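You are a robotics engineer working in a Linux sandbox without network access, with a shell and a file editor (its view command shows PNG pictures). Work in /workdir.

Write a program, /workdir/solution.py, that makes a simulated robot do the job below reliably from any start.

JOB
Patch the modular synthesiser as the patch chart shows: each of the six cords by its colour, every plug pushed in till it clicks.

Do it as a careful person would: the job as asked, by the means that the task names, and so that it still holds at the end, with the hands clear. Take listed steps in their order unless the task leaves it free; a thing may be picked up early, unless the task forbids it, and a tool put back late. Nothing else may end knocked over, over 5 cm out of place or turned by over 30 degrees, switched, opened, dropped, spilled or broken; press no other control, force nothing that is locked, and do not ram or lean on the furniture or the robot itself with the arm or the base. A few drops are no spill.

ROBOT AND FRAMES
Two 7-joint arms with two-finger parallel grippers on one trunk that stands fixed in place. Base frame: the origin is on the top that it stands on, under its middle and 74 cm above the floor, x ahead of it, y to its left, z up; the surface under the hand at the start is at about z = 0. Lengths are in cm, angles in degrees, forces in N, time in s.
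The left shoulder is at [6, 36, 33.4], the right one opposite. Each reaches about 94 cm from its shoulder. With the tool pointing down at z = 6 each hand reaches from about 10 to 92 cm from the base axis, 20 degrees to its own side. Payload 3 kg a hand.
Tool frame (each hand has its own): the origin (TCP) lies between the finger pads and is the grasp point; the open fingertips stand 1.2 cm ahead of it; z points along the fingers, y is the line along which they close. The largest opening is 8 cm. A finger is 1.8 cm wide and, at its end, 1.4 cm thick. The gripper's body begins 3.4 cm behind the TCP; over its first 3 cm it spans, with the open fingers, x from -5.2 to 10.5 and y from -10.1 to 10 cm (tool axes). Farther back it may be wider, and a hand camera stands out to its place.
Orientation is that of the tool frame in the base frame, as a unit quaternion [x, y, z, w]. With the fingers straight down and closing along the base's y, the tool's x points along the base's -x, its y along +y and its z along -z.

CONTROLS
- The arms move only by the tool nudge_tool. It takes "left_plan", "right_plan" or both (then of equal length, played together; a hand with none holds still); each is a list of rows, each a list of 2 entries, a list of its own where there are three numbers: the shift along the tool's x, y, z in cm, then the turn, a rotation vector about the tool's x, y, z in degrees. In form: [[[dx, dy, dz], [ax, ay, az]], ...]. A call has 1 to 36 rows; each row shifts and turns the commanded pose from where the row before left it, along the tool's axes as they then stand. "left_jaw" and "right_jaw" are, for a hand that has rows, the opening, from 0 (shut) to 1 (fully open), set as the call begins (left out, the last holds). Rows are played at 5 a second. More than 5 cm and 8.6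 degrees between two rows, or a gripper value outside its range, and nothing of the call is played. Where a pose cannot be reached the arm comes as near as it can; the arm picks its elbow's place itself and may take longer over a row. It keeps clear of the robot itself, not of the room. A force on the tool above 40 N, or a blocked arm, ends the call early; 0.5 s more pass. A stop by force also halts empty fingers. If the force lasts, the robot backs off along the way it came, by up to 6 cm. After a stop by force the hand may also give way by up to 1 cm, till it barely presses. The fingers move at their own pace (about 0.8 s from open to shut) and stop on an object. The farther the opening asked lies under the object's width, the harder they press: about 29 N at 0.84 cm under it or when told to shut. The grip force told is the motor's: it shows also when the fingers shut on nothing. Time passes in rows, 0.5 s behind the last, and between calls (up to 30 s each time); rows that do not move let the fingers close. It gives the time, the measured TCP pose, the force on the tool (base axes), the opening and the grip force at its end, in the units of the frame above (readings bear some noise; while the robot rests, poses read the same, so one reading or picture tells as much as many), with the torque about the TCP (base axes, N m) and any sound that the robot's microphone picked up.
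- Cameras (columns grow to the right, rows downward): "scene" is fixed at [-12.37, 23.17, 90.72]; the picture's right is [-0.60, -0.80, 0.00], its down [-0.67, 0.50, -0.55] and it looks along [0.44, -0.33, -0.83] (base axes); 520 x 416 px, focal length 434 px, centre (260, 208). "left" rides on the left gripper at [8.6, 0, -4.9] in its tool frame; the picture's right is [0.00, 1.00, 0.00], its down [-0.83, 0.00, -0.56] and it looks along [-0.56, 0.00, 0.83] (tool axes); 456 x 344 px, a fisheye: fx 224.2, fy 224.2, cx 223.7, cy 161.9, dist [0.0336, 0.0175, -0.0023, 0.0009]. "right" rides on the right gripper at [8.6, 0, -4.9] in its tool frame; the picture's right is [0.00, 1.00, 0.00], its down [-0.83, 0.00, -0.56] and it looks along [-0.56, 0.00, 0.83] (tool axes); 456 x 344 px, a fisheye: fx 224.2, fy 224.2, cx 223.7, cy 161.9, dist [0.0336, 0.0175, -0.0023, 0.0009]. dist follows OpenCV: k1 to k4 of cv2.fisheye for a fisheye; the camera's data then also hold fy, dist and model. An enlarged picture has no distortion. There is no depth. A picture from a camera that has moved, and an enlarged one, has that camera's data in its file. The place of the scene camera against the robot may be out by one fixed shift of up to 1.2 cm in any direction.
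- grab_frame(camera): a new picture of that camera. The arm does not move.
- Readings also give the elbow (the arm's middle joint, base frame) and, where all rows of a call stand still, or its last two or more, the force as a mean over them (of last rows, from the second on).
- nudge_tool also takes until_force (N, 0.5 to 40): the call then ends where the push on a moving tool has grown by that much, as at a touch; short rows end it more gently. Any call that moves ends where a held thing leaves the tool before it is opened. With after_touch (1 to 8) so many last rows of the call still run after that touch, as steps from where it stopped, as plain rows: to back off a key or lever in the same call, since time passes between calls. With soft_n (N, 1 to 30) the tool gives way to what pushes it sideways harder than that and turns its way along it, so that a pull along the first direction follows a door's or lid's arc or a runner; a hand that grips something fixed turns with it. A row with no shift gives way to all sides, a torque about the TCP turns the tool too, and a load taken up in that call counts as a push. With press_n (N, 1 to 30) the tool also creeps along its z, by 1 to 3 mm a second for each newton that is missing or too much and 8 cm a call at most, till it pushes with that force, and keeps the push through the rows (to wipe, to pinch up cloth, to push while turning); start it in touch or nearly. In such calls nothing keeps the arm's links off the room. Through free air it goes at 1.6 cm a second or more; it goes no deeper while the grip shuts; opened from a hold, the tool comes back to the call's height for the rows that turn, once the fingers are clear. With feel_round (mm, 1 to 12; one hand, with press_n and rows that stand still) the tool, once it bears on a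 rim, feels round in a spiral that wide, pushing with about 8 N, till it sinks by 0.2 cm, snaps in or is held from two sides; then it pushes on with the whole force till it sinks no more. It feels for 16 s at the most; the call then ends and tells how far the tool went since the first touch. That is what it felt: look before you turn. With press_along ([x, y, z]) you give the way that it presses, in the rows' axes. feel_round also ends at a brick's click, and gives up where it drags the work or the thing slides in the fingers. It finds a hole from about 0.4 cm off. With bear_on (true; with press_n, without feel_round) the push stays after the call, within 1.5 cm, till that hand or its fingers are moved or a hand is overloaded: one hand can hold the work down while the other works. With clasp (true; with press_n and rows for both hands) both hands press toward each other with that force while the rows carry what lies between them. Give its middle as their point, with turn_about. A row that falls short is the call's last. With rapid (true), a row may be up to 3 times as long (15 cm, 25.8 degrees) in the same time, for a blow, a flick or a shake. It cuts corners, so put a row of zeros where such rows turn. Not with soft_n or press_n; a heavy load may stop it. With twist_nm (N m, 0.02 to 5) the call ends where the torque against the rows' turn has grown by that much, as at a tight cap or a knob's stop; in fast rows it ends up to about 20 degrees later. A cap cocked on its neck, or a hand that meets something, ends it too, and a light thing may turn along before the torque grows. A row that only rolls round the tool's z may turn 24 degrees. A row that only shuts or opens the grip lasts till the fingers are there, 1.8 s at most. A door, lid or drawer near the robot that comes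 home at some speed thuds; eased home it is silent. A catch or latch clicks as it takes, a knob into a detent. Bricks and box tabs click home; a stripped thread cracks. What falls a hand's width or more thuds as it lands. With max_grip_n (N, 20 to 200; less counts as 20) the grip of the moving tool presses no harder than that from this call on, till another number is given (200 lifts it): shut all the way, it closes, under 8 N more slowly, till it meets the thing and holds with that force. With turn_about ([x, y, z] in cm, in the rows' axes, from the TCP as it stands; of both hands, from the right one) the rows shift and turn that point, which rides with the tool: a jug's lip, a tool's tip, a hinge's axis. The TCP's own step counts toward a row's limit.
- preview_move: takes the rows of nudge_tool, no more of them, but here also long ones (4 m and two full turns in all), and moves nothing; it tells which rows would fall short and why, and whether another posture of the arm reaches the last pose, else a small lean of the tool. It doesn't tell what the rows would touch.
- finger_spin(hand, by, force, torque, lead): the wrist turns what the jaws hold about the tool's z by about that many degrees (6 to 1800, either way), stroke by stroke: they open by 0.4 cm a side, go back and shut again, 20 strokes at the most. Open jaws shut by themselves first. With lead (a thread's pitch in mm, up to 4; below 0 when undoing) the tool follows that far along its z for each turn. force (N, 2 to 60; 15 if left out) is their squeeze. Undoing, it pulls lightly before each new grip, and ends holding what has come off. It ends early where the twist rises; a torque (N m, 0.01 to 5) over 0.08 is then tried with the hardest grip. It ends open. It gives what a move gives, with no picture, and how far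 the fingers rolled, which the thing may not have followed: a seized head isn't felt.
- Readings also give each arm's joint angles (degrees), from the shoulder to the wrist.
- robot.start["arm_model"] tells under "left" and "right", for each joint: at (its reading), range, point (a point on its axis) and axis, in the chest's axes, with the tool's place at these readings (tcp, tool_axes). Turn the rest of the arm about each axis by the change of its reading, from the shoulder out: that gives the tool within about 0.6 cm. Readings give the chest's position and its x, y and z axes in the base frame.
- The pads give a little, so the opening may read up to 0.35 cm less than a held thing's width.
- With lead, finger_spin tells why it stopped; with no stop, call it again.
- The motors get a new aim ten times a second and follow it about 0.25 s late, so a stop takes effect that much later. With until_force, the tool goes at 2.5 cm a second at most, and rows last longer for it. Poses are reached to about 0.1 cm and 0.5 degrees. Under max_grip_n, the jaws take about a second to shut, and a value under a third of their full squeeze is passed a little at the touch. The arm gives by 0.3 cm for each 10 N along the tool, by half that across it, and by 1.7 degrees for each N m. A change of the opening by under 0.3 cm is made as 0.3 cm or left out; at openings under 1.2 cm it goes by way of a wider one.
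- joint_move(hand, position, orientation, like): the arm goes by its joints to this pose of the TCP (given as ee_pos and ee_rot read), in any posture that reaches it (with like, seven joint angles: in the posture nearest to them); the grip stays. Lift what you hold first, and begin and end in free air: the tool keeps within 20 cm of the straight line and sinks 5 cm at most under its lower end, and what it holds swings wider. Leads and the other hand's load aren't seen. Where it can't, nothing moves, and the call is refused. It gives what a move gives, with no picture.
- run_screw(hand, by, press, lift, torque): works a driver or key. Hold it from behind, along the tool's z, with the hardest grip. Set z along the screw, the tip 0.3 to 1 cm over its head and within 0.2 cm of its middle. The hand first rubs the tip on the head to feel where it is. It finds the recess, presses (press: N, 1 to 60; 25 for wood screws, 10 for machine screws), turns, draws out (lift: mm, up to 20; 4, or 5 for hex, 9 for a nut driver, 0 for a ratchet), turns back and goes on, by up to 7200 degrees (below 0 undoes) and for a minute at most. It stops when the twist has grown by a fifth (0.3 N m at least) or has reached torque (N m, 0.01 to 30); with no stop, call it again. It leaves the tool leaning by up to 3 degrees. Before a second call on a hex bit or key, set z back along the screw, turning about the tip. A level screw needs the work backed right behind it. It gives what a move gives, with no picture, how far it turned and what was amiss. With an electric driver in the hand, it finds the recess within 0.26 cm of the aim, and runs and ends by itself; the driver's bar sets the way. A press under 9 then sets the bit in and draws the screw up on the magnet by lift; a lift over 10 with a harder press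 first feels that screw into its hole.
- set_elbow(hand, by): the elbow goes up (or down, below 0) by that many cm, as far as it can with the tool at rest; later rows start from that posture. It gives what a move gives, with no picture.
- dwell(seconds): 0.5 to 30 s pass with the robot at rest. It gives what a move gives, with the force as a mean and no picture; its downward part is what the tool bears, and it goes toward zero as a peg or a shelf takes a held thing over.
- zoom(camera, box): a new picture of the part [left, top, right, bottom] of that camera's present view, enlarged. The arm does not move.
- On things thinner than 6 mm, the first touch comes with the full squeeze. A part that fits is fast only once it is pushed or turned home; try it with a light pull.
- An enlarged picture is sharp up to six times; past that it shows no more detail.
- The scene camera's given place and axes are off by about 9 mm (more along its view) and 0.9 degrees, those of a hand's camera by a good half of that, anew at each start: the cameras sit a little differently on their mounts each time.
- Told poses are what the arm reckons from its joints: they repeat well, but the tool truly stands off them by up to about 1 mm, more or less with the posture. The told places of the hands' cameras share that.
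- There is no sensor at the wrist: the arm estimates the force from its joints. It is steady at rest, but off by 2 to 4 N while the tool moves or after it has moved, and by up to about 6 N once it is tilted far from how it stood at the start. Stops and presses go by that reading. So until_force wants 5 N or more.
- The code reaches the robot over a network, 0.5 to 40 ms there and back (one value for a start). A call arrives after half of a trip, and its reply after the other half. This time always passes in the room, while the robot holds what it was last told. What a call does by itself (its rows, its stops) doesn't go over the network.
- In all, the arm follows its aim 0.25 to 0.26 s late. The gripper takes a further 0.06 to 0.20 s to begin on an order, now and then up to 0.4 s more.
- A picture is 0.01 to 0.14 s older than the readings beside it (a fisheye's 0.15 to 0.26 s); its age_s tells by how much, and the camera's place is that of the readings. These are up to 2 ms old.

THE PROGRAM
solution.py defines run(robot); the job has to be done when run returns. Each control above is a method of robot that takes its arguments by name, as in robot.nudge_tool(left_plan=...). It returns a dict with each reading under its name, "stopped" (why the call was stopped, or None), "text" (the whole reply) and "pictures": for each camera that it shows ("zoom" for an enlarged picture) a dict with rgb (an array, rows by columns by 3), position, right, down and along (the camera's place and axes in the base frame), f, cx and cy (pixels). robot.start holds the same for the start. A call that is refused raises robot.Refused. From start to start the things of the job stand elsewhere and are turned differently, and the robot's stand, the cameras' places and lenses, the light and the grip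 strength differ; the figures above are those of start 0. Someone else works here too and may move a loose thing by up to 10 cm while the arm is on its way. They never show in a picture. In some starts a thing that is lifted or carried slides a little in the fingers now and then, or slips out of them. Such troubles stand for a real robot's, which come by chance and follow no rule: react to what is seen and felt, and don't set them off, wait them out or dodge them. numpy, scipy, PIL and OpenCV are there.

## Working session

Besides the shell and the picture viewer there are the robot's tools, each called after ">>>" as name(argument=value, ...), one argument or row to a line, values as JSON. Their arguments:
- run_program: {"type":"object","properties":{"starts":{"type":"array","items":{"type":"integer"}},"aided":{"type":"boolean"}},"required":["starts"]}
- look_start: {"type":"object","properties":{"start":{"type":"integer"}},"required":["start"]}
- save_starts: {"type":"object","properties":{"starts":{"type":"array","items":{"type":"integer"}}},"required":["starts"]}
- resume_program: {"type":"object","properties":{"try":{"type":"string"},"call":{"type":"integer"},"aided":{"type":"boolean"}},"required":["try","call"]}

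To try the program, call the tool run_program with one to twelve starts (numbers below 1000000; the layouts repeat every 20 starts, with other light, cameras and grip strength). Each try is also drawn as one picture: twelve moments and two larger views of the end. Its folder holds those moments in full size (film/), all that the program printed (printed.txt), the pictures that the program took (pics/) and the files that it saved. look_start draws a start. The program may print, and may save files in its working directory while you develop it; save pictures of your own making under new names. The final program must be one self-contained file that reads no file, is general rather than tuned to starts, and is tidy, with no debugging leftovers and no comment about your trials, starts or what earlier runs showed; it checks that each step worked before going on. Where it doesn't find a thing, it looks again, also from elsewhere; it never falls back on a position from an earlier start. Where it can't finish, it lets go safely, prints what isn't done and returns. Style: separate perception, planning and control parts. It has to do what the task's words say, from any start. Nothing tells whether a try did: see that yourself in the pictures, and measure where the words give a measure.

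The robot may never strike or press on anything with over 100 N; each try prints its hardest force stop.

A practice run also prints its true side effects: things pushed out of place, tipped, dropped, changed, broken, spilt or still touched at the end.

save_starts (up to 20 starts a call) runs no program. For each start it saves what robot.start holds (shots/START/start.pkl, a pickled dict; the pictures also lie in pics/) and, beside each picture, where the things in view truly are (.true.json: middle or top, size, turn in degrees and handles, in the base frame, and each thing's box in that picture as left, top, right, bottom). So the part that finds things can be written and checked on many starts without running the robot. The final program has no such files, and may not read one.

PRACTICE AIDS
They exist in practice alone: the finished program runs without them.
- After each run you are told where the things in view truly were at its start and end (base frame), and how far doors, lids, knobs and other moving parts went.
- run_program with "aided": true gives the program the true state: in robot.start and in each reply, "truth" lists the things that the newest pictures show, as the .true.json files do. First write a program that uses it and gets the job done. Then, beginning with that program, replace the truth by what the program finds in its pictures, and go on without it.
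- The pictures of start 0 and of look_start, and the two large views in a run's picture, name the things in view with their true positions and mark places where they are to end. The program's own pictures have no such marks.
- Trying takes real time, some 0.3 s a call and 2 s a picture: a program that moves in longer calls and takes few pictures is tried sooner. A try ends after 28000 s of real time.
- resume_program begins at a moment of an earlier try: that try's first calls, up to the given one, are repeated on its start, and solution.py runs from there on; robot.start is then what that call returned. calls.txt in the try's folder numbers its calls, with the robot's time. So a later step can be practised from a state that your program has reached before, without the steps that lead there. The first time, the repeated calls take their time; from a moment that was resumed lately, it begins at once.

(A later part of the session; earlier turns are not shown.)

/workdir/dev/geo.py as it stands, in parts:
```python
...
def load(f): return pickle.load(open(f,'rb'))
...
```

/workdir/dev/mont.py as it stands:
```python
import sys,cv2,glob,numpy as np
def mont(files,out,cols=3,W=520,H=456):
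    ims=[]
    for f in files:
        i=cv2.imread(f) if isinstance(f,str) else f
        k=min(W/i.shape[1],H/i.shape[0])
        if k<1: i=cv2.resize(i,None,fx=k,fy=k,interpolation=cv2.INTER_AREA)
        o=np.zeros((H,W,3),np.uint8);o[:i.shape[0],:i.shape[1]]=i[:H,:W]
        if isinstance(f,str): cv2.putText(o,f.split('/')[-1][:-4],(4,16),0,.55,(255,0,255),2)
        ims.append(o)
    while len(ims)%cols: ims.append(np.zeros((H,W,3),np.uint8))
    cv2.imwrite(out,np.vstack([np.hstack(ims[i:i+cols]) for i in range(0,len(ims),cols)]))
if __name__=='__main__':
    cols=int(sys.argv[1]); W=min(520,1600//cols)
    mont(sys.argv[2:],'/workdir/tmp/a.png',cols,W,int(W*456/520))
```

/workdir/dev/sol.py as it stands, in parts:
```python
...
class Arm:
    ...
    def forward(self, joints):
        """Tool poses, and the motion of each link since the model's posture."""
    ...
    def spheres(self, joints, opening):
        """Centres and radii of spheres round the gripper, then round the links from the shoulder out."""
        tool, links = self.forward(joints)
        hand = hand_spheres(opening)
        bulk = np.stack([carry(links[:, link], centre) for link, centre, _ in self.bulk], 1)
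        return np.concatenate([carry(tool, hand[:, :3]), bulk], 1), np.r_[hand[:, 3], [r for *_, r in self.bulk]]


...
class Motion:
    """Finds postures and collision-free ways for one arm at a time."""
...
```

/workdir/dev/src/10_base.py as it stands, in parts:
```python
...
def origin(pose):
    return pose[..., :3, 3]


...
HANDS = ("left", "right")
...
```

```bash
cd /workdir; cat dev/src/30_plan.py dev/src/40_ctrl.py dev/src/50_task.py
```

```text
# ======================================================================================
# Planning
# ======================================================================================


def hand_spheres(opening):
    """Spheres (x, y, z, radius) that cover the gripper, in the tool frame; the camera comes last."""
    fingers = [(0, side * (opening / 2 + out), z, radius) for side in (-1, 1)
               for out, z, radius in ((0.65, 0.25, 0.95), (1.0, -1.2, 1.1), (1.5, -2.6, 1.3))]
    palm = [(0, y, -5.5, 2.4) for y in np.linspace(-8.4, 8.4, 7)] + [(0, y, -8.0, 3.4) for y in (-7, -3.5, 0, 3.5, 7)]
    flange = [(0, 0, z, 5.2) for z in (-13, -18, -23)]
    return np.array(fingers + palm + flange + [(-3.5, 0, -7.3, 2.6), (5.0, 0, -8.0, 1.8), (8.6, 0, -5.2, 2.5)])


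HAND_SPHERES = len(hand_spheres(0))


class Arm:
    """Kinematics and bulk of one arm."""

    def __init__(self, model, chest, rng):
        self.rest = np.array(model["at"])
        self.low, self.high = np.array(model["range"]).T
        self.points = np.array(model["point"]) + chest
        self.axes = unit(np.array(model["axis"], float))
        self.cross = np.array([np.cross(np.eye(3), axis) for axis in self.axes])
        self.tool = frame(np.array(model["tcp"]) + chest, model["tool_axes"][2], model["tool_axes"][0])
        self.shoulder, upper, elbow, wrist = self.points[1:5]
        crook = wrist + self.axes[4] * ((elbow - wrist) @ self.axes[4])
        self.bulk = [(2, self.shoulder + t * (upper - self.shoulder), 8.5) for t in (0.1, 0.45, 0.8)]
        self.bulk += [(3, elbow, 9.0), (3, crook, 7.5)]
        self.bulk += [(4, crook + t * (wrist - crook), r) for t, r in ((0.25, 7), (0.5, 7.5), (0.75, 9), (1, 9))]
        self.stock = rng.uniform([-130, -65, -90, 30, -125, -10, -195], [130, 65, 90, 165, 125, 160, 105], (40000, 7))
        self.stock[:, [2, 4]] *= rng.uniform(0.2, 1, (len(self.stock), 1))
        self.index = cKDTree(self.features(self.forward(self.stock)[0]))

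    @staticmethod
    def features(poses):
        return np.concatenate([origin(poses) / 18, poses[:, :3, 2], 0.6 * poses[:, :3, 0]], 1)

    def forward(self, joints):
        """Tool poses, and the motion of each link since the model's posture."""
        angles = np.radians(joints - self.rest)[..., None, None]
        steps = np.tile(np.eye(4), (len(joints), 7, 1, 1))
        steps[..., :3, :3] += np.sin(angles) * self.cross + (1 - np.cos(angles)) * (self.cross @ self.cross)
        steps[..., :3, 3] = self.points - (steps[..., :3, :3] @ self.points[..., None])[..., 0]
        for k in range(1, 7):
            steps[:, k] = steps[:, k - 1] @ steps[:, k]
        return steps[:, 6] @ self.tool, steps

    def seeds(self, poses, count):
        """Stock postures whose tool stands near each pose."""
        return self.stock[self.index.query(self.features(poses), count)[1]]

    def solve(self, poses, joints, rounds):
        """Damped inverse kinematics that shuns the joint limits; also tells which poses are reached."""
        for left in range(rounds, -1, -1):
            tool, links = self.forward(joints)
            twist = np.radians(rotation_vector(poses[:, :3, :3] @ np.swapaxes(tool[:, :3, :3], 1, 2)))
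            error = np.concatenate([(origin(poses) - origin(tool)) / 30, twist], 1)
            if not left:
                return joints, length(error) < 0.004
            axes = (links[..., :3, :3] @ self.axes[..., None])[..., 0]
            points = (links[..., :3, :3] @ self.points[..., None])[..., 0] + origin(links)
            across = np.concatenate([np.cross(axes, origin(tool)[:, None] - points) / 30, axes], 2)
            jacobian = np.swapaxes(across, 1, 2)
            wish = np.maximum(self.low + 25 - joints, 0) - np.maximum(joints - self.high + 25, 0)
            wish[:, 2] -= 0.08 * joints[:, 2]
            wish = np.radians(wish)[..., None] * (left > 3)
            step = wish + across @ np.linalg.solve(jacobian @ across + 1e-3 * np.eye(6), error[..., None] - jacobian @ wish)
            step = np.degrees(step[..., 0])
            step /= np.maximum(1, np.abs(step).max(1, keepdims=True) / 25)
            joints = np.clip(joints + step, self.low, self.high)

    def margin(self, joints):
        return (np.minimum(joints - self.low, self.high - joints) * [1, 1, 1, 1.5, 1, 1, 1]).min(-1)

    def spheres(self, joints, opening):
        """Centres and radii of spheres round the gripper, then round the links from the shoulder out."""
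        tool, links = self.forward(joints)
        hand = hand_spheres(opening)
        bulk = np.stack([carry(links[:, link], centre) for link, centre, _ in self.bulk], 1)
        return np.concatenate([carry(tool, hand[:, :3]), bulk], 1), np.r_[hand[:, 3], [r for *_, r in self.bulk]]


class World:
    """What the arms must not touch, as named boxes with rounded edges."""

    def __init__(self, arms):
        self.boxes = {}
        self.put("table", shift(30, 0, -50), (200, 200, 50))
        self.put("post", shift(z=60), (0, 0, 60), 4.5)
        self.put("post clamp", shift(z=6), (2, 0, 3), 5.5)
        for hand, arm in arms.items():
            x, y, z = arm.shoulder
            self.put(f"{hand} foot", shift(x - 4, y), (4, 0, 6), 9)
            self.put(f"{hand} column", shift(x, y, z / 2), (0, 0, z / 2), 7.5)
            self.put(f"{hand} wall", shift(y=np.sign(y) * 130), (200, 48, 200))

    def put(self, name, pose, half, rounding=0.0):
        self.boxes[name] = (inverse(pose), np.array(half, float), rounding)

    def drop(self, prefix):
        self.boxes = {name: box for name, box in self.boxes.items() if not name.startswith(prefix)}

    def distance(self, points, without=()):
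        """Signed distance from each point to the nearest box whose name starts with none of `without`."""
        flat = np.ascontiguousarray(points.reshape(-1, 3).T)
        nearest = np.full(flat.shape[1], np.inf)
        for name, (back, half, rounding) in self.boxes.items():
            if not name.startswith(tuple(without)):
                over = np.abs(back[:3, :3] @ flat + back[:3, 3:]) - half[:, None]
                outside = np.sqrt((np.maximum(over, 0) ** 2).sum(0))
                nearest = np.minimum(nearest, outside + np.minimum(over.max(0), 0) - rounding)
        return nearest.reshape(points.shape[:-1])


def sphere_gaps(first, second):
    """Gaps between all pairs of two batches of spheres."""
    (a, a_radii), (b, b_radii) = first, second
    squares = (a ** 2).sum(-1)[:, :, None] + (b ** 2).sum(-1)[:, None] - 2 * a @ np.swapaxes(b, 1, 2)
    return np.sqrt(np.maximum(squares, 0)) - a_radii[:, None] - b_radii


class Motion:
    """Finds postures and collision-free ways for one arm at a time."""

    def __init__(self, start):
        self.rng = np.random.default_rng(0)
        chest = np.array(start["chest position"])
        self.arms = {hand: Arm(start["arm_model"][hand], chest, self.rng) for hand in HANDS}
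        self.world = World(self.arms)
        self.parked = {}
        for hand, arm in self.arms.items():
            side = np.sign(arm.shoulder[1])
            pose = at(arm.shoulder + [24, 20 * side, 14]) @ turn("z", 40 * side) @ DOWNWARD
            self.parked[hand] = arm.solve(pose[None], np.array([[-40.0, -35, 0, 130, 0, 85, 0]]), 30)[0][0]

    def clearance(self, hand, joints, opening, other=None, without=()):
        """The least gap between an arm and the world, its own upper arm and the other arm."""
        centres, radii = self.arms[hand].spheres(joints, opening)
        upper = np.zeros(len(radii), bool)
        upper[HAND_SPHERES:HAND_SPHERES + 3] = True
        gaps = [self.world.distance(centres[:, ~upper], without) - radii[~upper],
                self.world.distance(centres[:, upper], (hand,)) - radii[upper],
                sphere_gaps((centres[:, :HAND_SPHERES], radii[:HAND_SPHERES]), (centres[:, upper], radii[upper]))]
        if other is not None:
            gaps.append(sphere_gaps((centres, radii), self.arms[OTHER[hand]].spheres(np.atleast_2d(other), 8)))
        return np.min([gap.reshape(len(joints), -1).min(1) for gap in gaps], 0)

    def stage(self, hand, poses, opening, now=None, other=None, without=(), tries=3):
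        """Postures for chains of poses, poses[step][choice], that follow one another on straight lines.

        Returns joints[step][choice] and a cost for each choice, infinite where it can't be done.
        """
        arm, poses = self.arms[hand], np.stack(np.broadcast_arrays(*poses))
        steps, count = poses.shape[:2]
        best, costs = np.zeros((steps, count, 7)), np.full(count, np.inf)
        spheres = hand_spheres(opening)
        free = np.flatnonzero((self.world.distance(carry(poses, spheres[:, :3]), without) > spheres[:, 3]).all((0, 2)))
        if not len(free):
            return best, costs
        joints = arm.seeds(poses[0, free], tries + 1)
        if now is not None:
            joints[:, -1] = now
        choice, joints = np.repeat(free, tries + 1), joints.reshape(-1, 7)
        chain, cost = np.zeros((0, len(choice), 7)), np.zeros(len(choice))
        for step in range(steps):
            before = joints
            joints, reached = arm.solve(poses[step, choice], before, 12 if step else 24)
            margin, gap = arm.margin(joints), self.clearance(hand, joints, opening, other, without)
            cost += (np.maximum(22 - margin, 0) / 8) ** 2 / steps + (np.abs(joints[:, 2]) / 70) ** 2 / steps
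            cost += np.maximum(1.5 - gap, 0) / steps
            if step:
                reached &= np.abs(joints - before)[:, :6].max(1) < 60
            elif now is not None:
                cost += length(joints - now) / 150
            good = reached & (margin > 7) & (gap > 0)
            chain = np.concatenate([chain, joints[None]])[:, good]
            choice, joints, cost = choice[good], joints[good], cost[good]
            if not len(choice):
                return best, costs
        for k in np.argsort(-cost):
            best[:, choice[k]], costs[choice[k]] = chain[:, k], cost[k]
        return best, costs

    def route(self, hand, start, goal, opening, other, rule=None, without=()):
        """Postures to pass through by joint moves; `rule` tells for tool poses whether the load allows them."""
        arm = self.arms[hand]
        ends = np.array([start, goal])
        tools = arm.forward(ends)[0]
        wanted = min(2.0, self.clearance(hand, ends, opening, other, without).min() - 0.3)

        def allowed(joints):
            good = self.clearance(hand, joints, opening, other, without) > wanted
            return good if rule is None else good & rule(arm.forward(joints)[0])

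        def passable(a, b):
            share = np.linspace(0, 1, int(np.abs(b - a).max() / 2.5) + 4)[:, None]
            joints = a + share * (b - a)
            path = origin(arm.forward(joints)[0])
            straight = length(path - path[0] - share * (path[-1] - path[0])).max() < 17
            return straight and path[:, 2].min() > min(path[0, 2], path[-1, 2]) - 3.5 and allowed(joints[1:-1]).all()

        if passable(start, goal):
            return [goal]
        share = self.rng.uniform(0, 1, (500, 1))
        share[:160] = share[:160].round()
        between = start + share * (goal - start)
        places = arm.forward(between)[0]
        places[:, :3, 3] = origin(tools[0]) + share * (origin(tools[1]) - origin(tools[0]))
        places[:, :3, 3] += (self.rng.normal(0, 10, (500, 3)) + [0, 0, 8]) * self.rng.uniform(0.2, 1.6, (500, 1))
        vias, reached = arm.solve(places, between, 12)
        vias = np.concatenate([vias[reached], between + self.rng.normal(0, 20, between.shape)])
        vias = vias[arm.margin(vias) > 7]
        nodes = np.concatenate([ends, vias[allowed(vias)][:260]]) if len(vias) else ends
        weights = length(nodes[:, None] - nodes) + 40
        checked = set()
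        for _ in range(900):
            distances, previous = dijkstra(weights, indices=0, return_predecessors=True)
            if np.isinf(distances[1]):
                break
            path = [1]
            while path[0]:
                path.insert(0, previous[path[0]])
            for a, b in zip(path, path[1:]):
                if (a, b) not in checked and not passable(nodes[a], nodes[b]):
                    weights[a, b] = weights[b, a] = np.inf
                    break
                checked.add((a, b))
            else:
                return list(nodes[path[1:]])
        raise Mishap(f"no free way for the {hand} arm")

    def in_sight(self, eyes, points, joints):
        """Whether nothing known stands between eyes and points; `joints` holds the arms that may."""
        eyes, points = np.broadcast_arrays(eyes, points)
        span = length(points - eyes)[..., None, None]
        samples = points[..., None, :] + (eyes - points)[..., None, :] * (np.geomspace(2.5 / 60, 0.9, 14)[:, None])
        clear = (self.world.distance(samples, ("table", "loose", "left wall", "right wall")) > 0).all(-1)
        way = (points - eyes)[..., None, :] / span
        for hand, posture in joints.items():
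            centres, radii = self.arms[hand].spheres(posture[None], 8)
            offset = centres[0] - eyes[..., None, :]
            along = (offset * way).sum(-1)
            hit = (along > 0) & (along < span[..., 0]) & (length(offset) > radii)
            clear &= ~(hit & ((offset ** 2).sum(-1) - along ** 2 < radii ** 2)).any(-1)
        return clear

    def viewpoint(self, hand, mount, target, distance, direction, spread, now, other):
        """A posture from which the hand's camera sees a target from about that distance and direction."""
        count = 90
        offsets = unit(unit(np.asarray(direction, float)) + self.rng.normal(0, np.radians(spread) / 1.5, (count, 3)))
        eyes = target + offsets * distance
        cameras = frame(eyes, -offsets, self.rng.normal(size=(count, 3)))
        joints, cost = self.stage(hand, [cameras @ turn("x", 8) @ inverse(mount)], 8, now, other, tries=2)
        cost += 2 * (np.degrees(length(offsets - unit(np.asarray(direction, float)))) / spread) ** 2
        cost[~self.in_sight(eyes, target, {OTHER[hand]: other})] = np.inf
        cost[self.clearance(hand, joints[0], 8, other) < 2.5] = np.inf
        return joints[0, cost.argmin()], cost.min()


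# ======================================================================================
# Control
# ======================================================================================

STILL = [[0, 0, 0], [0, 0, 0]]


class Rig:
    """The robot's arms, grippers and cameras, with its newest readings."""

    def __init__(self, robot):
        self.robot, self.state = robot, robot.start
        self.lenses, self.mounts = {}, {}
        for hand in HANDS:
            self.lenses[hand] = robot.start["pictures"].get(hand) or robot.grab_frame(camera=hand)["pictures"][hand]
            self.mounts[hand] = inverse(self.pose(hand)) @ told_pose(self.lenses[hand])
        self.corrections = {hand: np.eye(4) for hand in HANDS}
        self.settled = False
        self.shots = 0  #DBG

    def pose(self, hand):
        pose = at(self.state[f"{hand}_ee_pos"])
        pose[:3, :3] = Rotation.from_quat(self.state[f"{hand}_ee_rot"]).as_matrix()
        return pose

    def joints(self, hand):
        return np.array(self.state[f"{hand}_joint angles"])

    def width(self, hand):
        return self.state[f"{hand}_width"]

    def force(self, hand):
        return np.array(self.state[f"{hand}_force"])

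    def mount(self, hand):
        return self.mounts[hand] @ self.corrections[hand]

    def call(self, control, **arguments):
        try:
            self.state = getattr(self.robot, control)(**arguments)
        except self.robot.Refused as refusal:
            raise Mishap(f"{control} was refused: {refusal}") from None
        self.settled = control == "dwell"
        extra = [l for l in self.state['text'].split('\n') if not l.startswith(('left_', 'right_', 'chest', 'time_s', 'left joints', 'right joints', 'left ', 'right '))]  #DBG
        for h in HANDS:  #DBG
            if h + '_plan' in arguments or arguments.get('hand') == h: log(f"   t={self.state['time_s']} {control} {h} p {origin(self.pose(h))} F {self.force(h)} w {self.width(h)} q {self.joints(h).round().astype(int)}", self.state['stopped'] or '', extra or '')  #DBG
        return self.state

    def play(self, hand, rows, opening=None, **options):
        """Plays rows; returns why they stopped early, if they did."""
        if opening is not None:
            options[f"{hand}_jaw"] = float(np.clip(opening / 8, 0, 1))
        for first in range(0, len(rows), 36):
            if self.call("nudge_tool", **{f"{hand}_plan": rows[first:first + 36]}, **options)["stopped"]:
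                break
        return self.state["stopped"]

    def rows(self, hand, targets, step=3.0):
        """Rows that lead from where the tool stands through the targets on straight lines."""
        rows, here = [], self.pose(hand)
        for target in targets:
            change = inverse(here) @ target
            way, twist = origin(change), rotation_vector(change)
            count = int(max(1, np.ceil(length(way) / step), np.ceil(length(twist) / 7.5)))
            for k in range(count):
                rows.append([carry(spin(-twist * k / count), way / count).tolist(), (twist / count).tolist()])
            here = target
        return rows

    def move(self, hand, *targets, step=3.0, opening=None, **options):
        """A straight move through free air that has to arrive."""
        stopped = self.play(hand, self.rows(hand, targets, step), opening, **options)
        miss = inverse(self.pose(hand)) @ targets[-1]
        if stopped or length(origin(miss)) > 0.6 or length(rotation_vector(miss)) > 3:
            raise Mishap(f"the {hand} hand fell short: {stopped}")

    def swing(self, hand, pose, joints):
        """A move by the joints to a pose, in about the given posture."""
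        quaternion = Rotation.from_matrix(pose[:3, :3]).as_quat()
        self.call("joint_move", hand=hand, position=origin(pose).tolist(), orientation=quaternion.tolist(),
                  like=joints.tolist())
        if np.abs(self.joints(hand) - joints).max() > 8: log('   POSTURE wanted', joints.round().astype(int))  #DBG
        if self.state["stopped"] or length(origin(self.pose(hand)) - origin(pose)) > 1.5:
            raise Mishap(f"the {hand} arm was stopped: {self.state['stopped']}")

    def grip(self, hand, opening):
        """Sets the jaws and returns the opening they come to."""
        self.play(hand, [STILL] * 3, opening)
        return self.width(hand)

    def settle(self):
        if not self.settled:
            self.call("dwell", seconds=0.5)

    def look(self, camera, target=None, radius=None, tag=''):
        """A picture, for a hand's camera enlarged round a target if one is given."""
        self.settle()
        if target is None:
            reply = self.robot.grab_frame(camera=camera)
            picture = reply["pictures"][camera]
        else:
            lens = View(self.lenses[camera]).placed(self.pose(camera) @ self.mount(camera))
            size = np.array(lens.rgb.shape[1::-1])
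            half = np.clip(lens.focal[0] * np.arctan2(radius, length(target - lens.eye)), 30, size[1] / 2)
            middle = np.clip(lens.project(target), half, size - half)
            reply = self.robot.zoom(camera=camera, box=[int(round(v)) for v in np.r_[middle - half, middle + half]])
            picture = reply["pictures"]["zoom"]
        view = View(picture)
        if camera in HANDS:
            view = view.placed(view.pose @ self.corrections[camera])
        self.shots += 1  #DBG
        name = f'v{self.shots:03d}_{tag}_{camera}'  #DBG
        log('   shot', name)  #DBG
        pickle.dump(dict(picture=dict(picture), pose=view.pose, tools={h: self.pose(h) for h in HANDS}, joints={h: self.joints(h) for h in HANDS}, widths={h: self.width(h) for h in HANDS}, truth=reply.get('truth'), target=target, mounts=self.mounts), open(name + '.pkl', 'wb'))  #DBG
        self.truth = reply.get('truth')  #DBG
        return view


class Job:
    def __init__(self, robot):
        self.rig = Rig(robot)
        self.motion = Motion(robot.start)

    def travel(self, hand, goal, pose=None, rule=None, without=()):
        rig, arm = self.rig, self.motion.arms[hand]
        way = self.motion.route(hand, rig.joints(hand), goal, rig.width(hand), rig.joints(OTHER[hand]), rule, without)
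        for joints in way:
            last = joints is way[-1] and pose is not None
            rig.swing(hand, pose if last else arm.forward(joints[None])[0][0], joints)

    def park(self, hand):
        if np.abs(self.rig.joints(hand) - self.motion.parked[hand]).max() > 15:
            self.travel(hand, self.motion.parked[hand])

    def view(self, hand, target, distance, direction=UP, spread=15):
        rig = self.rig
        joints, cost = self.motion.viewpoint(hand, rig.mount(hand), np.asarray(target, float), distance, direction, spread, rig.joints(hand), rig.joints(OTHER[hand]))
        log('view', hand, target, cost)
        if np.isinf(cost):
            raise Mishap("no view")
        self.travel(hand, joints)


def run(robot):
    job = Job(robot); rig, motion = job.rig, job.motion
    t0 = time.time()
    for hand in HANDS:
        p = rig.pose(hand)
        rig.move(hand, shift(z=max(0, 42 - p[2, 3])) @ p, step=4.5)
    motion.world.put("unknown", shift(40, 0, 0), (25, 70, 12))
    motion.world.put("unknown chart", shift(65, 0, 0), (22, 70, 31))
    views = []
    for hand, side in zip(HANDS, (1, -1)):
        motion.world.drop("unknown"); motion.world.put("loose unknown", shift(40, 0, 0), (25, 70, 12)); motion.world.put("loose unknown chart", shift(65, 0, 0), (22, 70, 31))
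        job.view(hand, (28, 32 * side, 0), 52)
    views = [rig.look(h, tag='survey') for h in HANDS] + [rig.look('scene', tag='survey')]
    panel = find_panel(views); chart = find_chart(views)
    log('real', time.time() - t0)
    if panel is None: return
    motion.world.drop("loose")
    motion.world.put("synth", panel @ shift(z=-2.5), CASE_HALF + (4.1,))
    if chart is not None:
        motion.world.put("chart", chart @ shift(CHART_HEIGHT / 2, 0, -3), (CHART_HEIGHT / 2, CHART_HALF_WIDTH, 3), 1.5)
    else:
        motion.world.put("loose unknown chart", shift(67, 0, 0), (22, 70, 31))
    mid = origin(panel)
    for hand, side in zip(HANDS, (1, -1)):
        for x in (16, 40):
            rig.look(hand, np.array([x, mid[1] + side * 33, 0]), 17, tag='cords')
    for hand, side in zip(HANDS, (1, -1)):
        job.park(OTHER[hand])
        if chart is not None:
            c = carry(chart, [17, 0, 0])
            job.view(hand, c, 42, chart[:3, 2] + 0.3 * UP, 15)
            rig.look(hand, c, 24, tag='chart')
        y, yaw = grid(np.arange(-8, 9, 4.0), np.arange(-60, 61, 15.0))
        base = panel @ shift(-3, y, 11) @ turn('z', yaw) @ DOWNWARD
        chain = [base @ turn('z', a) for a in (-80, -40, 0, 40, 80)]
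        q, cost = motion.stage(hand, chain, 8, rig.joints(hand), rig.joints(OTHER[hand]))
        k = (cost + abs(y) / 8).argmin(); log('calib', cost[k], y[k], yaw[k])
        job.travel(hand, q[0, k], chain[0][k])
        for i in (0, 2, 4):
            if i: rig.move(hand, chain[i][k])
            rig.look(hand, tag='cal')
            rig.look(hand, carry(panel, [-3, y[k], 0]), 12, tag='calz')
        log('real', time.time() - t0)
```

```bash
cd /workdir; for f in mock.py dl.py show.py t2.py t4.py t6.py e3.py e4.py lib.py; do echo "### $f"; cat dev/$f; done; ls runs; nproc; free -g
```

```text
### mock.py
import pickle,numpy as np,copy
from scipy.spatial.transform import Rotation
class Refused(Exception): pass
class Mock:
    Refused=Refused
    def __init__(s,sol,n):
        s.sol=sol; s.start=pickle.load(open(f'/workdir/shots/{n}/start.pkl','rb')); st=s.start
        s.arms={h:sol.Arm(st['arm_model'][h],np.array(st['chest position']),np.random.default_rng(0)) for h in sol.HANDS}
        s.q={h:np.array(st[h+'_joint angles']) for h in sol.HANDS}; s.w={h:8. for h in sol.HANDS}; s.t=0; s.calls=0
    def T(s,h): return s.arms[h].forward(s.q[h][None])[0][0]
    def reply(s,stopped=None,text=''):
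        r=dict(stopped=stopped,text=text,time_s=round(s.t,1),pictures={}); s.calls+=1
        for h in s.q:
            T=s.T(h); r[h+'_ee_pos']=list(T[:3,3]); r[h+'_ee_rot']=list(Rotation.from_matrix(T[:3,:3]).as_quat()); r[h+'_joint angles']=list(s.q[h]); r[h+'_width']=s.w[h]; r[h+'_force']=[0,0,0]; r[h+'_grip_force']=0
        return r
    def nudge_tool(s,**k):
        for h in s.q:
            if h+'_plan' not in k: continue
            rows=k[h+'_plan']; assert 1<=len(rows)<=36
            if h+'_jaw' in k: s.w[h]=max(k[h+'_jaw']*8,1.07)
            T=s.T(h)
            for d,a in rows:
                assert np.linalg.norm(d)<=5 and np.linalg.norm(a)<=8.6
                T=T@s.sol.at(d)@s.sol.spin(a); s.q[h]=s.arms[h].solve(T[None],s.q[h][None],5)[0][0]; s.t+=.2
        s.t+=.5
        return s.reply()
    def joint_move(s,hand,position,orientation,like):
        T=s.sol.at(position); T[:3,:3]=Rotation.from_quat(orientation).as_matrix()
        q,ok=s.arms[hand].solve(T[None],np.array([like]),4)
        if not ok[0]: raise Refused('ik')
        s.t+=1+np.abs(q[0]-s.q[hand]).max()/50; s.q[hand]=q[0]; return s.reply()
    def dwell(s,seconds): s.t+=seconds; return s.reply()
    def grab_frame(s,camera): return dict(pictures={camera:s.start['pictures'][camera]})
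    def zoom(s,camera,box): return dict(pictures={'zoom':s.start['pictures'][camera]})
### dl.py
import sys;sys.path.insert(0,'/workdir/dev')
from sol import *
import sol,glob
from mont import mont
sol.log=print
def rec(f): return pickle.load(open(f,'rb'))
def lv(f):
    r=rec(f); v=View(r['picture'],r['pose']); v.rec=r; v.name=f.split('/')[-2][4:]+'/'+f.split('/')[-1][:-4]; return v
def lvs(pat): return [lv(f) for f in sorted(glob.glob('/workdir/runs/'+pat))]
def u8(a): return np.ascontiguousarray(np.nan_to_num(a).clip(0,255).astype(np.uint8)[...,::-1]) if a.ndim==3 else cv2.cvtColor(np.nan_to_num(a*255).clip(0,255).astype(np.uint8),cv2.COLOR_GRAY2BGR)
def out(ims,cols,W=None):
    W=W or min(max(i.shape[1] for i in ims),1600//cols); H=max(int(i.shape[0]*min(1,W/i.shape[1])) for i in ims); mont(ims,'/workdir/tmp/a.png',cols,W,H)
def things(v):
    t=v.rec['truth']; return (t['things'] if isinstance(t,dict) else t) or []
def draw_fit(crop=None):
    (placed,pose),traces,good=fit_plug.last; k=0; ims=[]
    for v,(P,F,N,W) in zip(placed,traces):
        o=u8(v.rgb.astype(float)); px=v.project(carry(pose,P)); tip=v.project(carry(pose,[[0,0,1.2],[0,0,0]]))
        z=1
        if crop: 
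            c=v.project(carry(pose,[0,0,-1.])); h=crop*v.focal[0]/length(origin(pose)-v.eye); z=200/h
            o=cv2.warpAffine(o,np.array([[z,0,200-z*c[0]],[0,z,200-z*c[1]]]),(400,400),flags=cv2.INTER_CUBIC); px,F,tip=[(a-c)*z+200 for a in (px,F,tip)]
        for a,b in zip(px,F):
            cv2.circle(o,tuple((a*8).astype(int)),10,(255,255,255),-1,cv2.LINE_AA,3); cv2.circle(o,tuple((b*8).astype(int)),8,(0,255,0) if good[k] else (255,0,255),-1,cv2.LINE_AA,3); k+=1
        cv2.circle(o,tuple((tip[0]*8).astype(int)),16,(0,0,255),-1,cv2.LINE_AA,3)
        ims.append(o)
    return ims
### show.py
import sys,pickle,cv2,numpy as np
sys.path.insert(0,'/workdir/dev')
from mont import mont
cols=int(sys.argv[1]); ims=[]
for f in sys.argv[2:]:
    if f.endswith('.pkl'):
        i=np.ascontiguousarray(pickle.load(open(f,'rb'))['picture']['rgb'][:,:,::-1])
        cv2.putText(i,f.split('start')[-1][:-4],(4,20),0,.7,(255,0,255),2)
    else: i=cv2.imread(f)
    ims.append(i)
W=min(520,1600//cols); H=max(int(i.shape[0]*min(1,W/i.shape[1])) for i in ims)
mont(ims,'/workdir/tmp/a.png',cols,W,H)
### t2.py
import sys;sys.path.insert(0,'/workdir/dev')
import sol,mock,time
sol.log=lambda *a: print(*a) if not str(a[0]).startswith('   shot') else 0
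for n in map(int,sys.argv[1:]): sol.run(mock.Mock(sol,n))
### t4.py
from dl import *
ims=[]
for s in (20,24,25):
    V=lvs(f'015_start{s}/v00[12]*.pkl'); panel=find_panel(V); chart=find_chart(V)
    for h in HANDS:
        for kind in ('calz','cal'):
            t=time.time(); r=calibrate(lvs(f'015_start{s}/v*_{kind}_{h}.pkl'),panel)
        v=lvs(f'015_start{s}/v*_chart_{h}.pkl')[0]; v=v.placed(v.pose@r[0])
        c=find_chart([v]); c,sc=refine_chart(v,c); p=read_chart(v,c); print(round(time.time()-t,1),origin(c),sc,p is not None)
        o=u8(v.sample(v.rgb,plane(c,np.arange(31,-1,-.06),np.arange(23,-23,-.06))))
        P=list(chart_patches()[0])+[(CHART_ROWS[r],y,0) for r,y,_ in JACKS.values()]
        for x,y,_ in P: cv2.circle(o,(int((23-y)/.06),int((31-x)/.06)),2,(255,0,255),-1)
        ims.append(o)
print(p)
out(ims,2)
### t6.py
from dl import *
sol.log=lambda *a:0
ims=[]
for s in (20,24,25):
    V=lvs(f'015_start{s}/v00[12]*.pkl'); panel=find_panel(V)
    for h,sv in zip(HANDS,V):
        r=calibrate(lvs(f'015_start{s}/v*_calz_{h}.pkl'),panel); cast=colour_cast(sv,plane(np.eye(4),np.arange(10,55),np.arange(-45,45)))
        for v in lvs(f'015_start{s}/v*_cords_{h}.pkl'):
            T=[t for f in lvs(f'015_start{s}/v*.pkl') for t in things(f)]; c=v.rec['target']
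            v=v.placed(v.pose@r[0]); v.cast=cast
            P=plane(at(c)@shift(z=.6),np.arange(-22,22,.2),np.arange(-22,22,.2)).reshape(-1,3); P=P[(abs(P[:,0]-33.5)>10)|(abs(P[:,1]+17)>24)]
            for col in CORD_PAINTS:
                t0=time.time(); im=tint(v,col); L=find_plugs(v,im,P); nc=len(find_cord(v,im,P))
                for p in L:
                    q,g=fit_plug([v],col,p,(.1,1,1,15,3)); m=carry(q,[0,0,-1.4])
                    e=min((m-t['centre'] for t in T if t['name']==col+' patch plug'),key=length)
                    print(s,h[0],col[:3],nc,e,round(g,2),(carry(p,[0,0,-1.4])-m)[:2],end=' | ' if p is L[0] else '\n')
                    if p is L[0]: ims+=draw_fit(4)
out(ims[:24],8)
### e3.py
def run(robot):
    g=Rig(robot)
    g.go('left',[36,14,25],D)
    R=rz(91)@D
    g.go('left',[30.62,12.1,6],R,jaw=2.5)
    g.go('left',[30.62,12.1,1.4],R,step=1.5)
    g.jaw('left',0)
    g.go('left',[30.62,14,22],R)
    F=rz(120)@ry(-70)@D@rz(180); a=F[:,2]
    RA=np.stack([F[:,2],F[:,1],-F[:,0]],1)
    c=V(30,2,28)   # plug axis point under A's TCP
    g.go('left',[32,8,28],D)
    g.go('left',c-0.8*RA[:,2],RA,hold=1)
    g.look('left',c,70,'a0')
    pB=c-2.45*a
    log(robot.preview_move(right_plan=g.rows('right',pB-6*a+3*F[:,0],F,n=1))['text'])
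    g.go('right',[40,-25,32],D,jaw=4)
    g.go('right',pB-6*a+3*F[:,0],F,hold=1)
    g.look('right',c,90,'a1')
    g.look('scene',c,50,'a2')
    g.go('right',pB-3*a,F,step=1.5)
    g.go('right',pB,F,step=.7,jaw=2.5,hold=1)
    g.look('left',c,70,'a3')
    g.look('scene',c,40,'a4')
    g.jaw('right',0)
    g.look('left',c,70,'a5')
    g.jaw('left',3)
    g.go('left',c-9*RA[:,2]+2*a,RA,step=1.5)
    g.look('right',c,70,'a6')
    g.look('left',c,70,'a7')
    g.go('left',[32,25,30],D)
    g.go('right',[32.35,-11.9,22],D)
    g.go('right',[32.35,-11.9,9.6],D,hold=1)
    g.look('right',[32.35,-11.9,6.5],50,'a8')
    g.look('scene',[32.35,-11.9,6.5],50,'a9')
    g.grab('scene','b0')
### e4.py
def tr(g):
    z=g.robot.grab_frame(camera='right')
    for t in z['truth']:
        if t['name']=='yellow patch plug': log({k:v for k,v in t.items() if k not in('box','size','name')})
def run(robot):
    g=Rig(robot)
    g.cmd['right']=(V(32.35,-11.9,9.6),D); g.cmd['left']=(V(32,25,30),D)
    R=ry(-4.5)@D; tip=V(.2,0,4.06)
    def at(z,dx=0,dy=0,**k): return g.go('right',V(32.27+dx,-11.9+dy,z)-R@tip,R,**k)
    for dx,dy in [(0,.1),(0,-.1),(0,.17),(0,-.17),(0,.24),(0,-.24),(0,.31),(0,-.31),(.1,0),(-.1,0),(.17,0),(-.17,0),(.24,0),(-.24,0),(.31,0),(-.31,0)]:
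        at(5.4,dx,dy); log('PROBE',dx,dy); at(4.6,dx,dy,step=.15,hold=2); at(5.4,dx,dy)
    tr(g)
    at(20)
    t=g.r['time_s']; g.jm('right',[30,-8,52],rz(-40)@D,like=[20,-30,0,120,0,90,60]); log(g.r['text'][-300:])
    for i in range(4):
        tr(g); g.r=robot.dwell(seconds=.7)
    g.grab('scene','a0')
    g.jm('right',[30,-8,52],rz(-40)@D,like=[0,-30,40,120,30,90,60])
    g.jm('right',[35,-45,52],rz(90)@D,like=[-20,-30,0,120,0,90,-100])
    for i in range(4):
        tr(g); g.r=robot.dwell(seconds=.7)
    g.grab('scene','a1')
    g.go('left',[36,-10,32],ry(-12)@D,jaw=8)
    g.look('left',[52,-12,12],130,'c0')
    g.go('left',[30,0,26],ry(-20)@D)
    g.look('left',[52,-12,12],130,'c1')
    g.go('left',[30,-10,24],ry(-35)@D)
    g.look('left',[52,-12,14],130,'c2')
    g.go('left',[40,20,36],rz(-60)@ry(-10)@D)
    g.look('left',[55,-8,12],130,'c3')
### lib.py
import numpy as np, pickle, cv2, time
from scipy.spatial.transform import Rotation as Rot
LOG=open('log.txt','a')
def log(*a):
    print(*a,file=LOG,flush=True)
np.set_printoptions(precision=2,suppress=True,linewidth=200)
D=np.diag([-1.,1,-1])
def rx(a): return Rot.from_euler('x',a,degrees=True).as_matrix()
def ry(a): return Rot.from_euler('y',a,degrees=True).as_matrix()
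def rz(a): return Rot.from_euler('z',a,degrees=True).as_matrix()
def V(*a): return np.array(a,float)
class Rig:
    def __init__(s,robot):
        s.robot=robot; s.r=robot.start; s.n=0
        s.cmd={h:s.pose(h) for h in('left','right')}
    def pose(s,h):
        return np.array(s.r[h+'_ee_pos']), Rot.from_quat(s.r[h+'_ee_rot']).as_matrix()
    def rows(s,h,p,R,step=3,astep=7,n=None):
        p0,R0=s.cmd[h]
        rv=Rot.from_matrix(R0.T@R).as_rotvec()
        n=n or int(max(1,np.ceil(np.linalg.norm(p-p0)/step),np.ceil(np.degrees(np.linalg.norm(rv))/astep)))
        rows=[];Rc=R0
        for i in range(n):
            rows.append([list(Rc.T@(p-p0)/n),list(np.degrees(rv)/n)])
            Rc=Rc@Rot.from_rotvec(rv/n).as_matrix()
        return rows
    def go(s,h,p,R=None,jaw=None,step=3,astep=7,hold=0,**kw):
        p=np.array(p,float); R=s.cmd[h][1] if R is None else R
        rows=s.rows(h,p,R,step,astep)+[[[0,0,0],[0,0,0]]]*hold
        if jaw is not None: kw[h+'_jaw']=jaw/8
        for i in range(0,len(rows),36):
            s.r=s.robot.nudge_tool(**{h+'_plan':rows[i:i+36]},**kw)
            if s.r['stopped']: break
        s.cmd[h]=s.pose(h) if (s.r['stopped'] or 'press_n' in kw) else (p,R)
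        s.rep(h,p,R)
        return s.r
    def rep(s,h,p,R):
        q,Q=s.pose(h)
        extra=[l for l in s.r['text'].split('\n') if not l.startswith(('left_','right_','chest','time_s','left joints','right joints'))]
        log(f"t={s.r['time_s']} {h} at {q} err {q-p} {np.degrees(Rot.from_matrix(Q@R.T).as_rotvec())} F {s.r[h+'_force']} w {s.r[h+'_width']} g {s.r[h+'_grip_force']} q {s.r[h+'_joint angles']} stop {s.r['stopped']} {extra}")
    def jm(s,h,p,R,**kw):
        s.r=s.robot.joint_move(hand=h,position=list(map(float,p)),orientation=list(Rot.from_matrix(R).as_quat()),**kw)
        s.cmd[h]=(np.array(p,float),R); s.rep(h,np.array(p),R)
    def jaw(s,h,w,**kw):
        return s.go(h,s.cmd[h][0],jaw=w,**kw)
    def save(s,name,pic):
        pic=dict(pic); pic['poses']={h:s.pose(h) for h in('left','right')}; pic['widths']={h:s.r[h+'_width'] for h in('left','right')}
        pickle.dump(pic,open(name+'.pkl','wb')); cv2.imwrite('my_'+name+'.png',pic['rgb'][:,:,::-1])
        return pic
    def grab(s,cam,name):
        z=s.robot.grab_frame(camera=cam); s.truth=z.get('truth'); return s.save(name,z['pictures'][cam])
    def look(s,cam,point,half,name):
        """zoom centred on a base-frame point; half = half-width in px"""
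        c=s.robot.start['pictures'][cam] if cam in s.robot.start['pictures'] else s.robot.grab_frame(camera=cam)['pictures'][cam]
        if cam=='scene':
            d=np.array(point)-c['position']; u=c['cx']+c['f']*(d@c['right'])/(d@c['along']); v=c['cy']+c['f']*(d@c['down'])/(d@c['along']); W,H=520,416; hy=half*0.8
        else:
            p,R=s.pose(cam); d=R.T@(np.array(point)-p)-V(8.6,0,-4.9)
            x,y,z=d[1],d@V(-.826,0,-.563),d@V(-.563,0,.826)
            r=np.hypot(x,y)+1e-9; t=np.arctan2(r,z); td=t*(1+.0336*t**2+.0175*t**4-.0023*t**6+.0009*t**8)
            u=223.7+224.2*td*x/r; v=161.9+224.2*td*y/r; W,H=456,344; hy=half
        u=np.clip(u,half,W-half); v=np.clip(v,hy,H-hy)
        z=s.robot.zoom(camera=cam,box=[int(u-half),int(v-hy),int(u+half),int(v+hy)]); s.truth=z.get('truth')
        return s.save(name,z['pictures']['zoom'])
002_start1
003_start0
004_start0
005_start0
006_start0
007_start0
008_start0
009_start0
010_start0
011_start0
012_start0
013_start0
014_start20
014_start24
014_start25
014_start34
015_start20
015_start24
015_start25
015_start34
2
               total        used        free      shared  buff/cache   available
Mem:               3           0           3           0           0           3
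Swap:              0           0           0
```

```bash
cd /workdir; ls runs/006_start0 runs/015_start20 | head -80; python3 dev/show.py 3 shots/0/pics/*scene*.png shots/3/pics/*scene*.png shots/5/pics/*scene*.png shots/8/pics/*scene*.png shots/11/pics/*scene*.png shots/14/pics/*scene*.png; ls shots/0/pics
```

```text
runs/006_start0:
a0.pkl
a1.pkl
a2.pkl
a3.pkl
a4.pkl
a5.pkl
a6.pkl
a7.pkl
a8.pkl
a9.pkl
b0.pkl
calls.txt
film
film.png
log.txt
my_a0.png
my_a1.png
my_a2.png
my_a3.png
my_a4.png
my_a5.png
my_a6.png
my_a7.png
my_a8.png
my_a9.png
my_b0.png
pics
printed.txt
solution.py

runs/015_start20:
calls.txt
film
film.png
log.txt
pics
printed.txt
solution.py
v001_survey_left.pkl
v002_survey_right.pkl
v003_survey_scene.pkl
v004_cords_left.pkl
v005_cords_left.pkl
v006_cords_right.pkl
v007_cords_right.pkl
v008_chart_left.pkl
v009_cal_left.pkl
v010_calz_left.pkl
v011_cal_left.pkl
v012_calz_left.pkl
v013_cal_left.pkl
v014_calz_left.pkl
v015_chart_right.pkl
v016_cal_right.pkl
v017_calz_right.pkl
v018_cal_right.pkl
v019_calz_right.pkl
v020_cal_right.pkl
v021_calz_right.pkl
000_left.json
000_left.png
000_left.true.json
000_right.json
000_right.png
000_right.true.json
000_scene.json
000_scene.png
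000_scene.true.json
```

View /workdir/tmp/a.png

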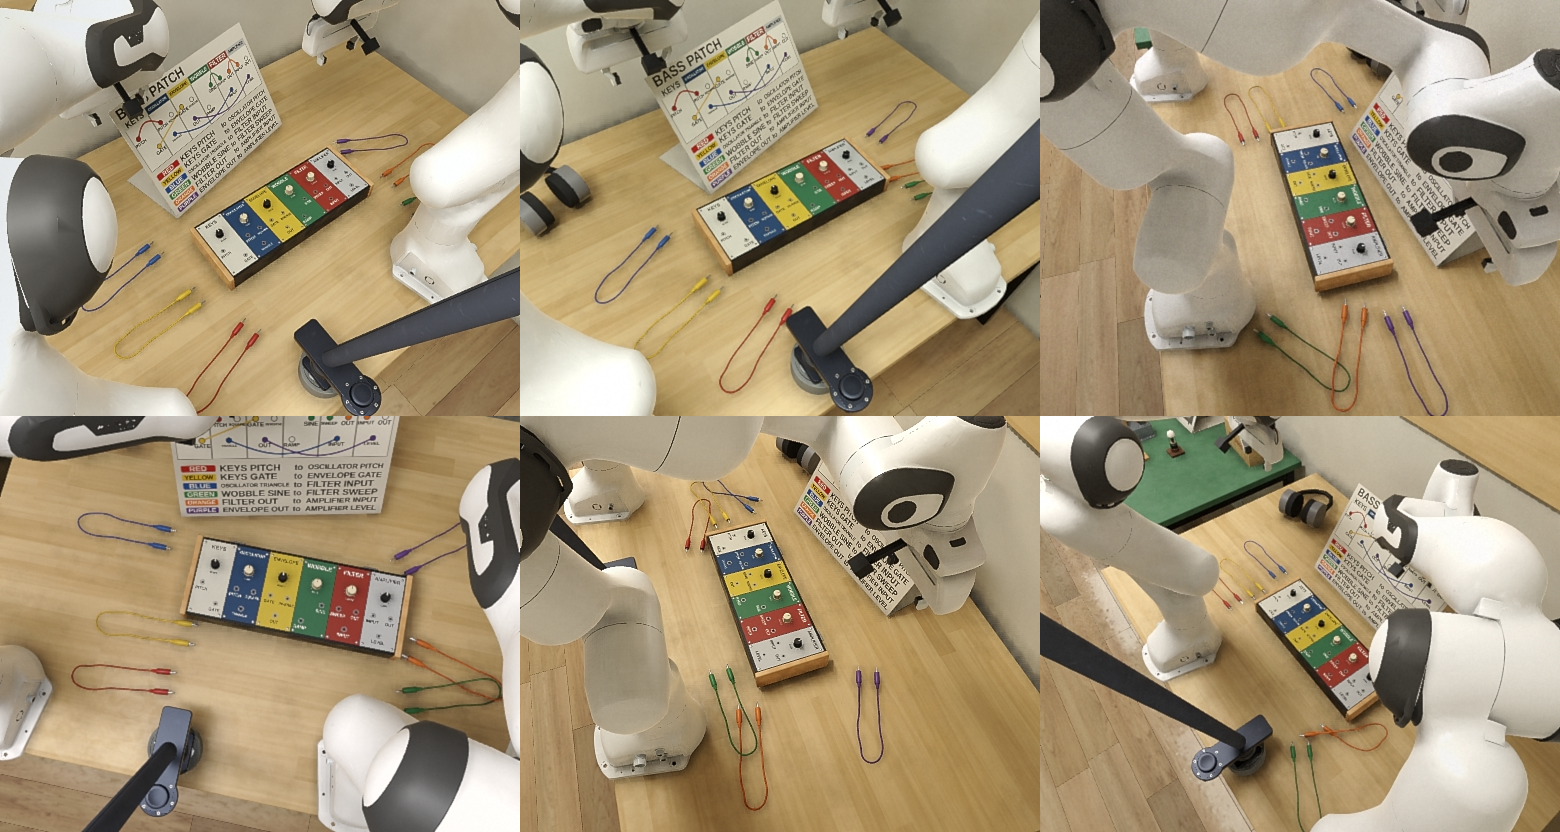

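```bash
cd /workdir; cat > dev/t7.py <<'E'
from dl import *
import json
t=json.load(open('/workdir/shots/0/pics/000_scene.true.json'))
T=t['things'] if isinstance(t,dict) else t
for x in T: print({k:v for k,v in x.items() if k!='box'})
st=pickle.load(open('/workdir/shots/0/start.pkl','rb'))
print(st['arm_model']['left']['range'])
m=Motion(st)
for q in ([-20,-25,0,85,0,80,0],[-20,-35,0,100,0,75,0],[-20,-30,0,75,0,100,0],[-20,-40,0,110,0,100,0]):
    for h in HANDS:
        T=m.arms[h].forward(np.array([q],float))[0][0]; c,r=m.arms[h].spheres(np.array([q],float),8)
        print(q,h,origin(T),T[:3,2],T[:3,0],(c[0]-r[:,None]).min(0),(c[0]+r[:,None]).max(0))
L=pickle.load(open('/workdir/dev/layouts.pkl','rb')); print(type(L)); 
E
python3 dev/t7.py; python3 dev/show.py 3 runs/015_start{20,24,25}/v001*.pkl runs/015_start{20,24,25}/v002*.pkl runs/015_start34/v00[12]*.pkl
```

```text
{'name': 'red patch cord', 'centre': [12.3, 18.1, 0.2], 'corners': [[12.8, 9.5, 0.6], [16.6, 10.7, 0.6], [11.7, 25.1, 0.2], [8.9, 24.3, 0.2]], 'top_z': 0.6}
{'name': 'red patch plug', 'centre': [13.5, 7.2, 0.6], 'size': [1.2, 1.2, 5.2], 'yaw': -163.0, 'tilt': 90, 'foot_top_z': [0.0, 1.2]}
{'name': 'red patch plug', 'centre': [17.3, 8.4, 0.6], 'size': [1.2, 1.2, 5.2], 'yaw': -163.0, 'tilt': 90, 'foot_top_z': [0.0, 1.2]}
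{'name': 'yellow patch cord', 'centre': [28.3, 24.0, 0.2], 'corners': [[26.6, 15.6, 0.6], [30.5, 15.6, 0.6], [29.6, 30.9, 0.2], [26.4, 30.6, 0.2]], 'top_z': 0.6}
{'name': 'yellow patch plug', 'centre': [26.6, 13.2, 0.6], 'size': [1.2, 1.2, 5.2], 'yaw': 1.0, 'tilt': 90, 'foot_top_z': [0.0, 1.2]}
{'name': 'yellow patch plug', 'centre': [30.6, 13.2, 0.6], 'size': [1.2, 1.2, 5.2], 'yaw': 1.0, 'tilt': 90, 'foot_top_z': [0.0, 1.2]}
{'name': 'blue patch cord', 'centre': [42.5, 25.3, 0.2], 'corners': [[41.9, 16.7, 0.6], [45.8, 17.3, 0.6], [42.5, 32.5, 0.2], [40.0, 31.9, 0.2]], 'top_z': 0.6}
{'name': 'blue patch plug', 'centre': [42.3, 14.3, 0.6], 'size': [1.2, 1.2, 5.2], 'yaw': -171.0, 'tilt': 90, 'foot_top_z': [0.0, 1.2]}
{'name': 'blue patch plug', 'centre': [46.2, 14.9, 0.6], 'size': [1.2, 1.2, 5.2], 'yaw': 9.0, 'tilt': 90, 'foot_top_z': [0.0, 1.2]}
{'name': 'green patch plug', 'centre': [18.1, -44.4, 0.6], 'size': [1.2, 1.2, 5.2], 'yaw': 172.0, 'tilt': 90, 'foot_top_z': [0.0, 1.2]}
{'name': 'orange patch cord', 'centre': [26.2, -58.0, 0.2], 'corners': [[25.2, -65.3, 0.2], [28.0, -64.9, 0.2], [27.9, -49.5, 0.6], [23.9, -49.6, 0.6]], 'top_z': 0.6}
{'name': 'orange patch plug', 'centre': [23.8, -47.2, 0.6], 'size': [1.2, 1.2, 5.2], 'yaw': 2.0, 'tilt': 90, 'foot_top_z': [0.0, 1.2]}
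{'name': 'orange patch plug', 'centre': [27.8, -47.1, 0.6], 'size': [1.2, 1.2, 5.2], 'yaw': 2.0, 'tilt': 90, 'foot_top_z': [0.0, 1.2]}
{'name': 'purple patch cord', 'centre': [36.6, -54.1, 0.2], 'corners': [[34.7, -61.0, 0.2], [42.3, -47.5, 0.6], [38.8, -45.7, 0.6], [32.1, -59.9, 0.2]], 'top_z': 0.6}
{'name': 'purple patch plug', 'centre': [39.9, -43.6, 0.6], 'size': [1.2, 1.2, 5.2], 'yaw': -28.0, 'tilt': 90, 'foot_top_z': [0.0, 1.2]}
{'name': 'purple patch plug', 'centre': [43.4, -45.4, 0.6], 'size': [1.2, 1.2, 5.2], 'yaw': -28.0, 'tilt': 90, 'foot_top_z': [0.0, 1.2]}
[[-164.0, 164.0], [-99.0, 99.0], [-164.0, 164.0], [6.0, 174.0], [-164.0, 164.0], [-33.0, 179.0], [-209.0, 119.0]]
[-20, -25, 0, 85, 0, 80, 0] left [46.68 50.82 81.66] [ 0.6   0.22 -0.77] [-0.72 -0.26 -0.64] [-12.55  23.86  27.75] [ 49.38  59.91 104.48]
[-20, -25, 0, 85, 0, 80, 0] right [ 46.68 -50.78  81.66] [ 0.6  -0.22 -0.77] [-0.72  0.26 -0.64] [-12.55 -59.87  27.75] [ 49.37 -23.83 104.48]
[-20, -35, 0, 100, 0, 75, 0] left [43.58 49.69 77.51] [ 0.6   0.22 -0.77] [-0.72 -0.26 -0.64] [-16.14  22.56  27.48] [ 46.27  58.78 100.33]
[-20, -35, 0, 100, 0, 75, 0] right [ 43.57 -49.65  77.52] [ 0.6  -0.22 -0.77] [-0.72  0.26 -0.64] [-16.14 -58.74  27.48] [ 46.26 -22.52 100.34]
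[-20, -30, 0, 75, 0, 100, 0] left [35.83 46.87 85.96] [ 0.54  0.2  -0.82] [-0.77 -0.28 -0.57] [-15.12  23.19  27.63] [ 38.5   56.09 110.  ]
[-20, -30, 0, 75, 0, 100, 0] right [ 35.82 -46.83  85.96] [ 0.54 -0.2  -0.82] [-0.77  0.28 -0.57] [-15.12 -56.05  27.63] [ 38.5  -23.16 110.  ]
[-20, -40, 0, 110, 0, 100, 0] left [35.62 46.8  64.93] [ 0.16  0.06 -0.98] [-0.93 -0.34 -0.17] [-17.78  21.96  27.31] [40.27 56.77 92.79]
[-20, -40, 0, 110, 0, 100, 0] right [ 35.62 -46.76  64.93] [ 0.16 -0.06 -0.98] [-0.93  0.34 -0.17] [-17.78 -56.73  27.31] [ 40.27 -21.92  92.78]
<class 'dict'>
```

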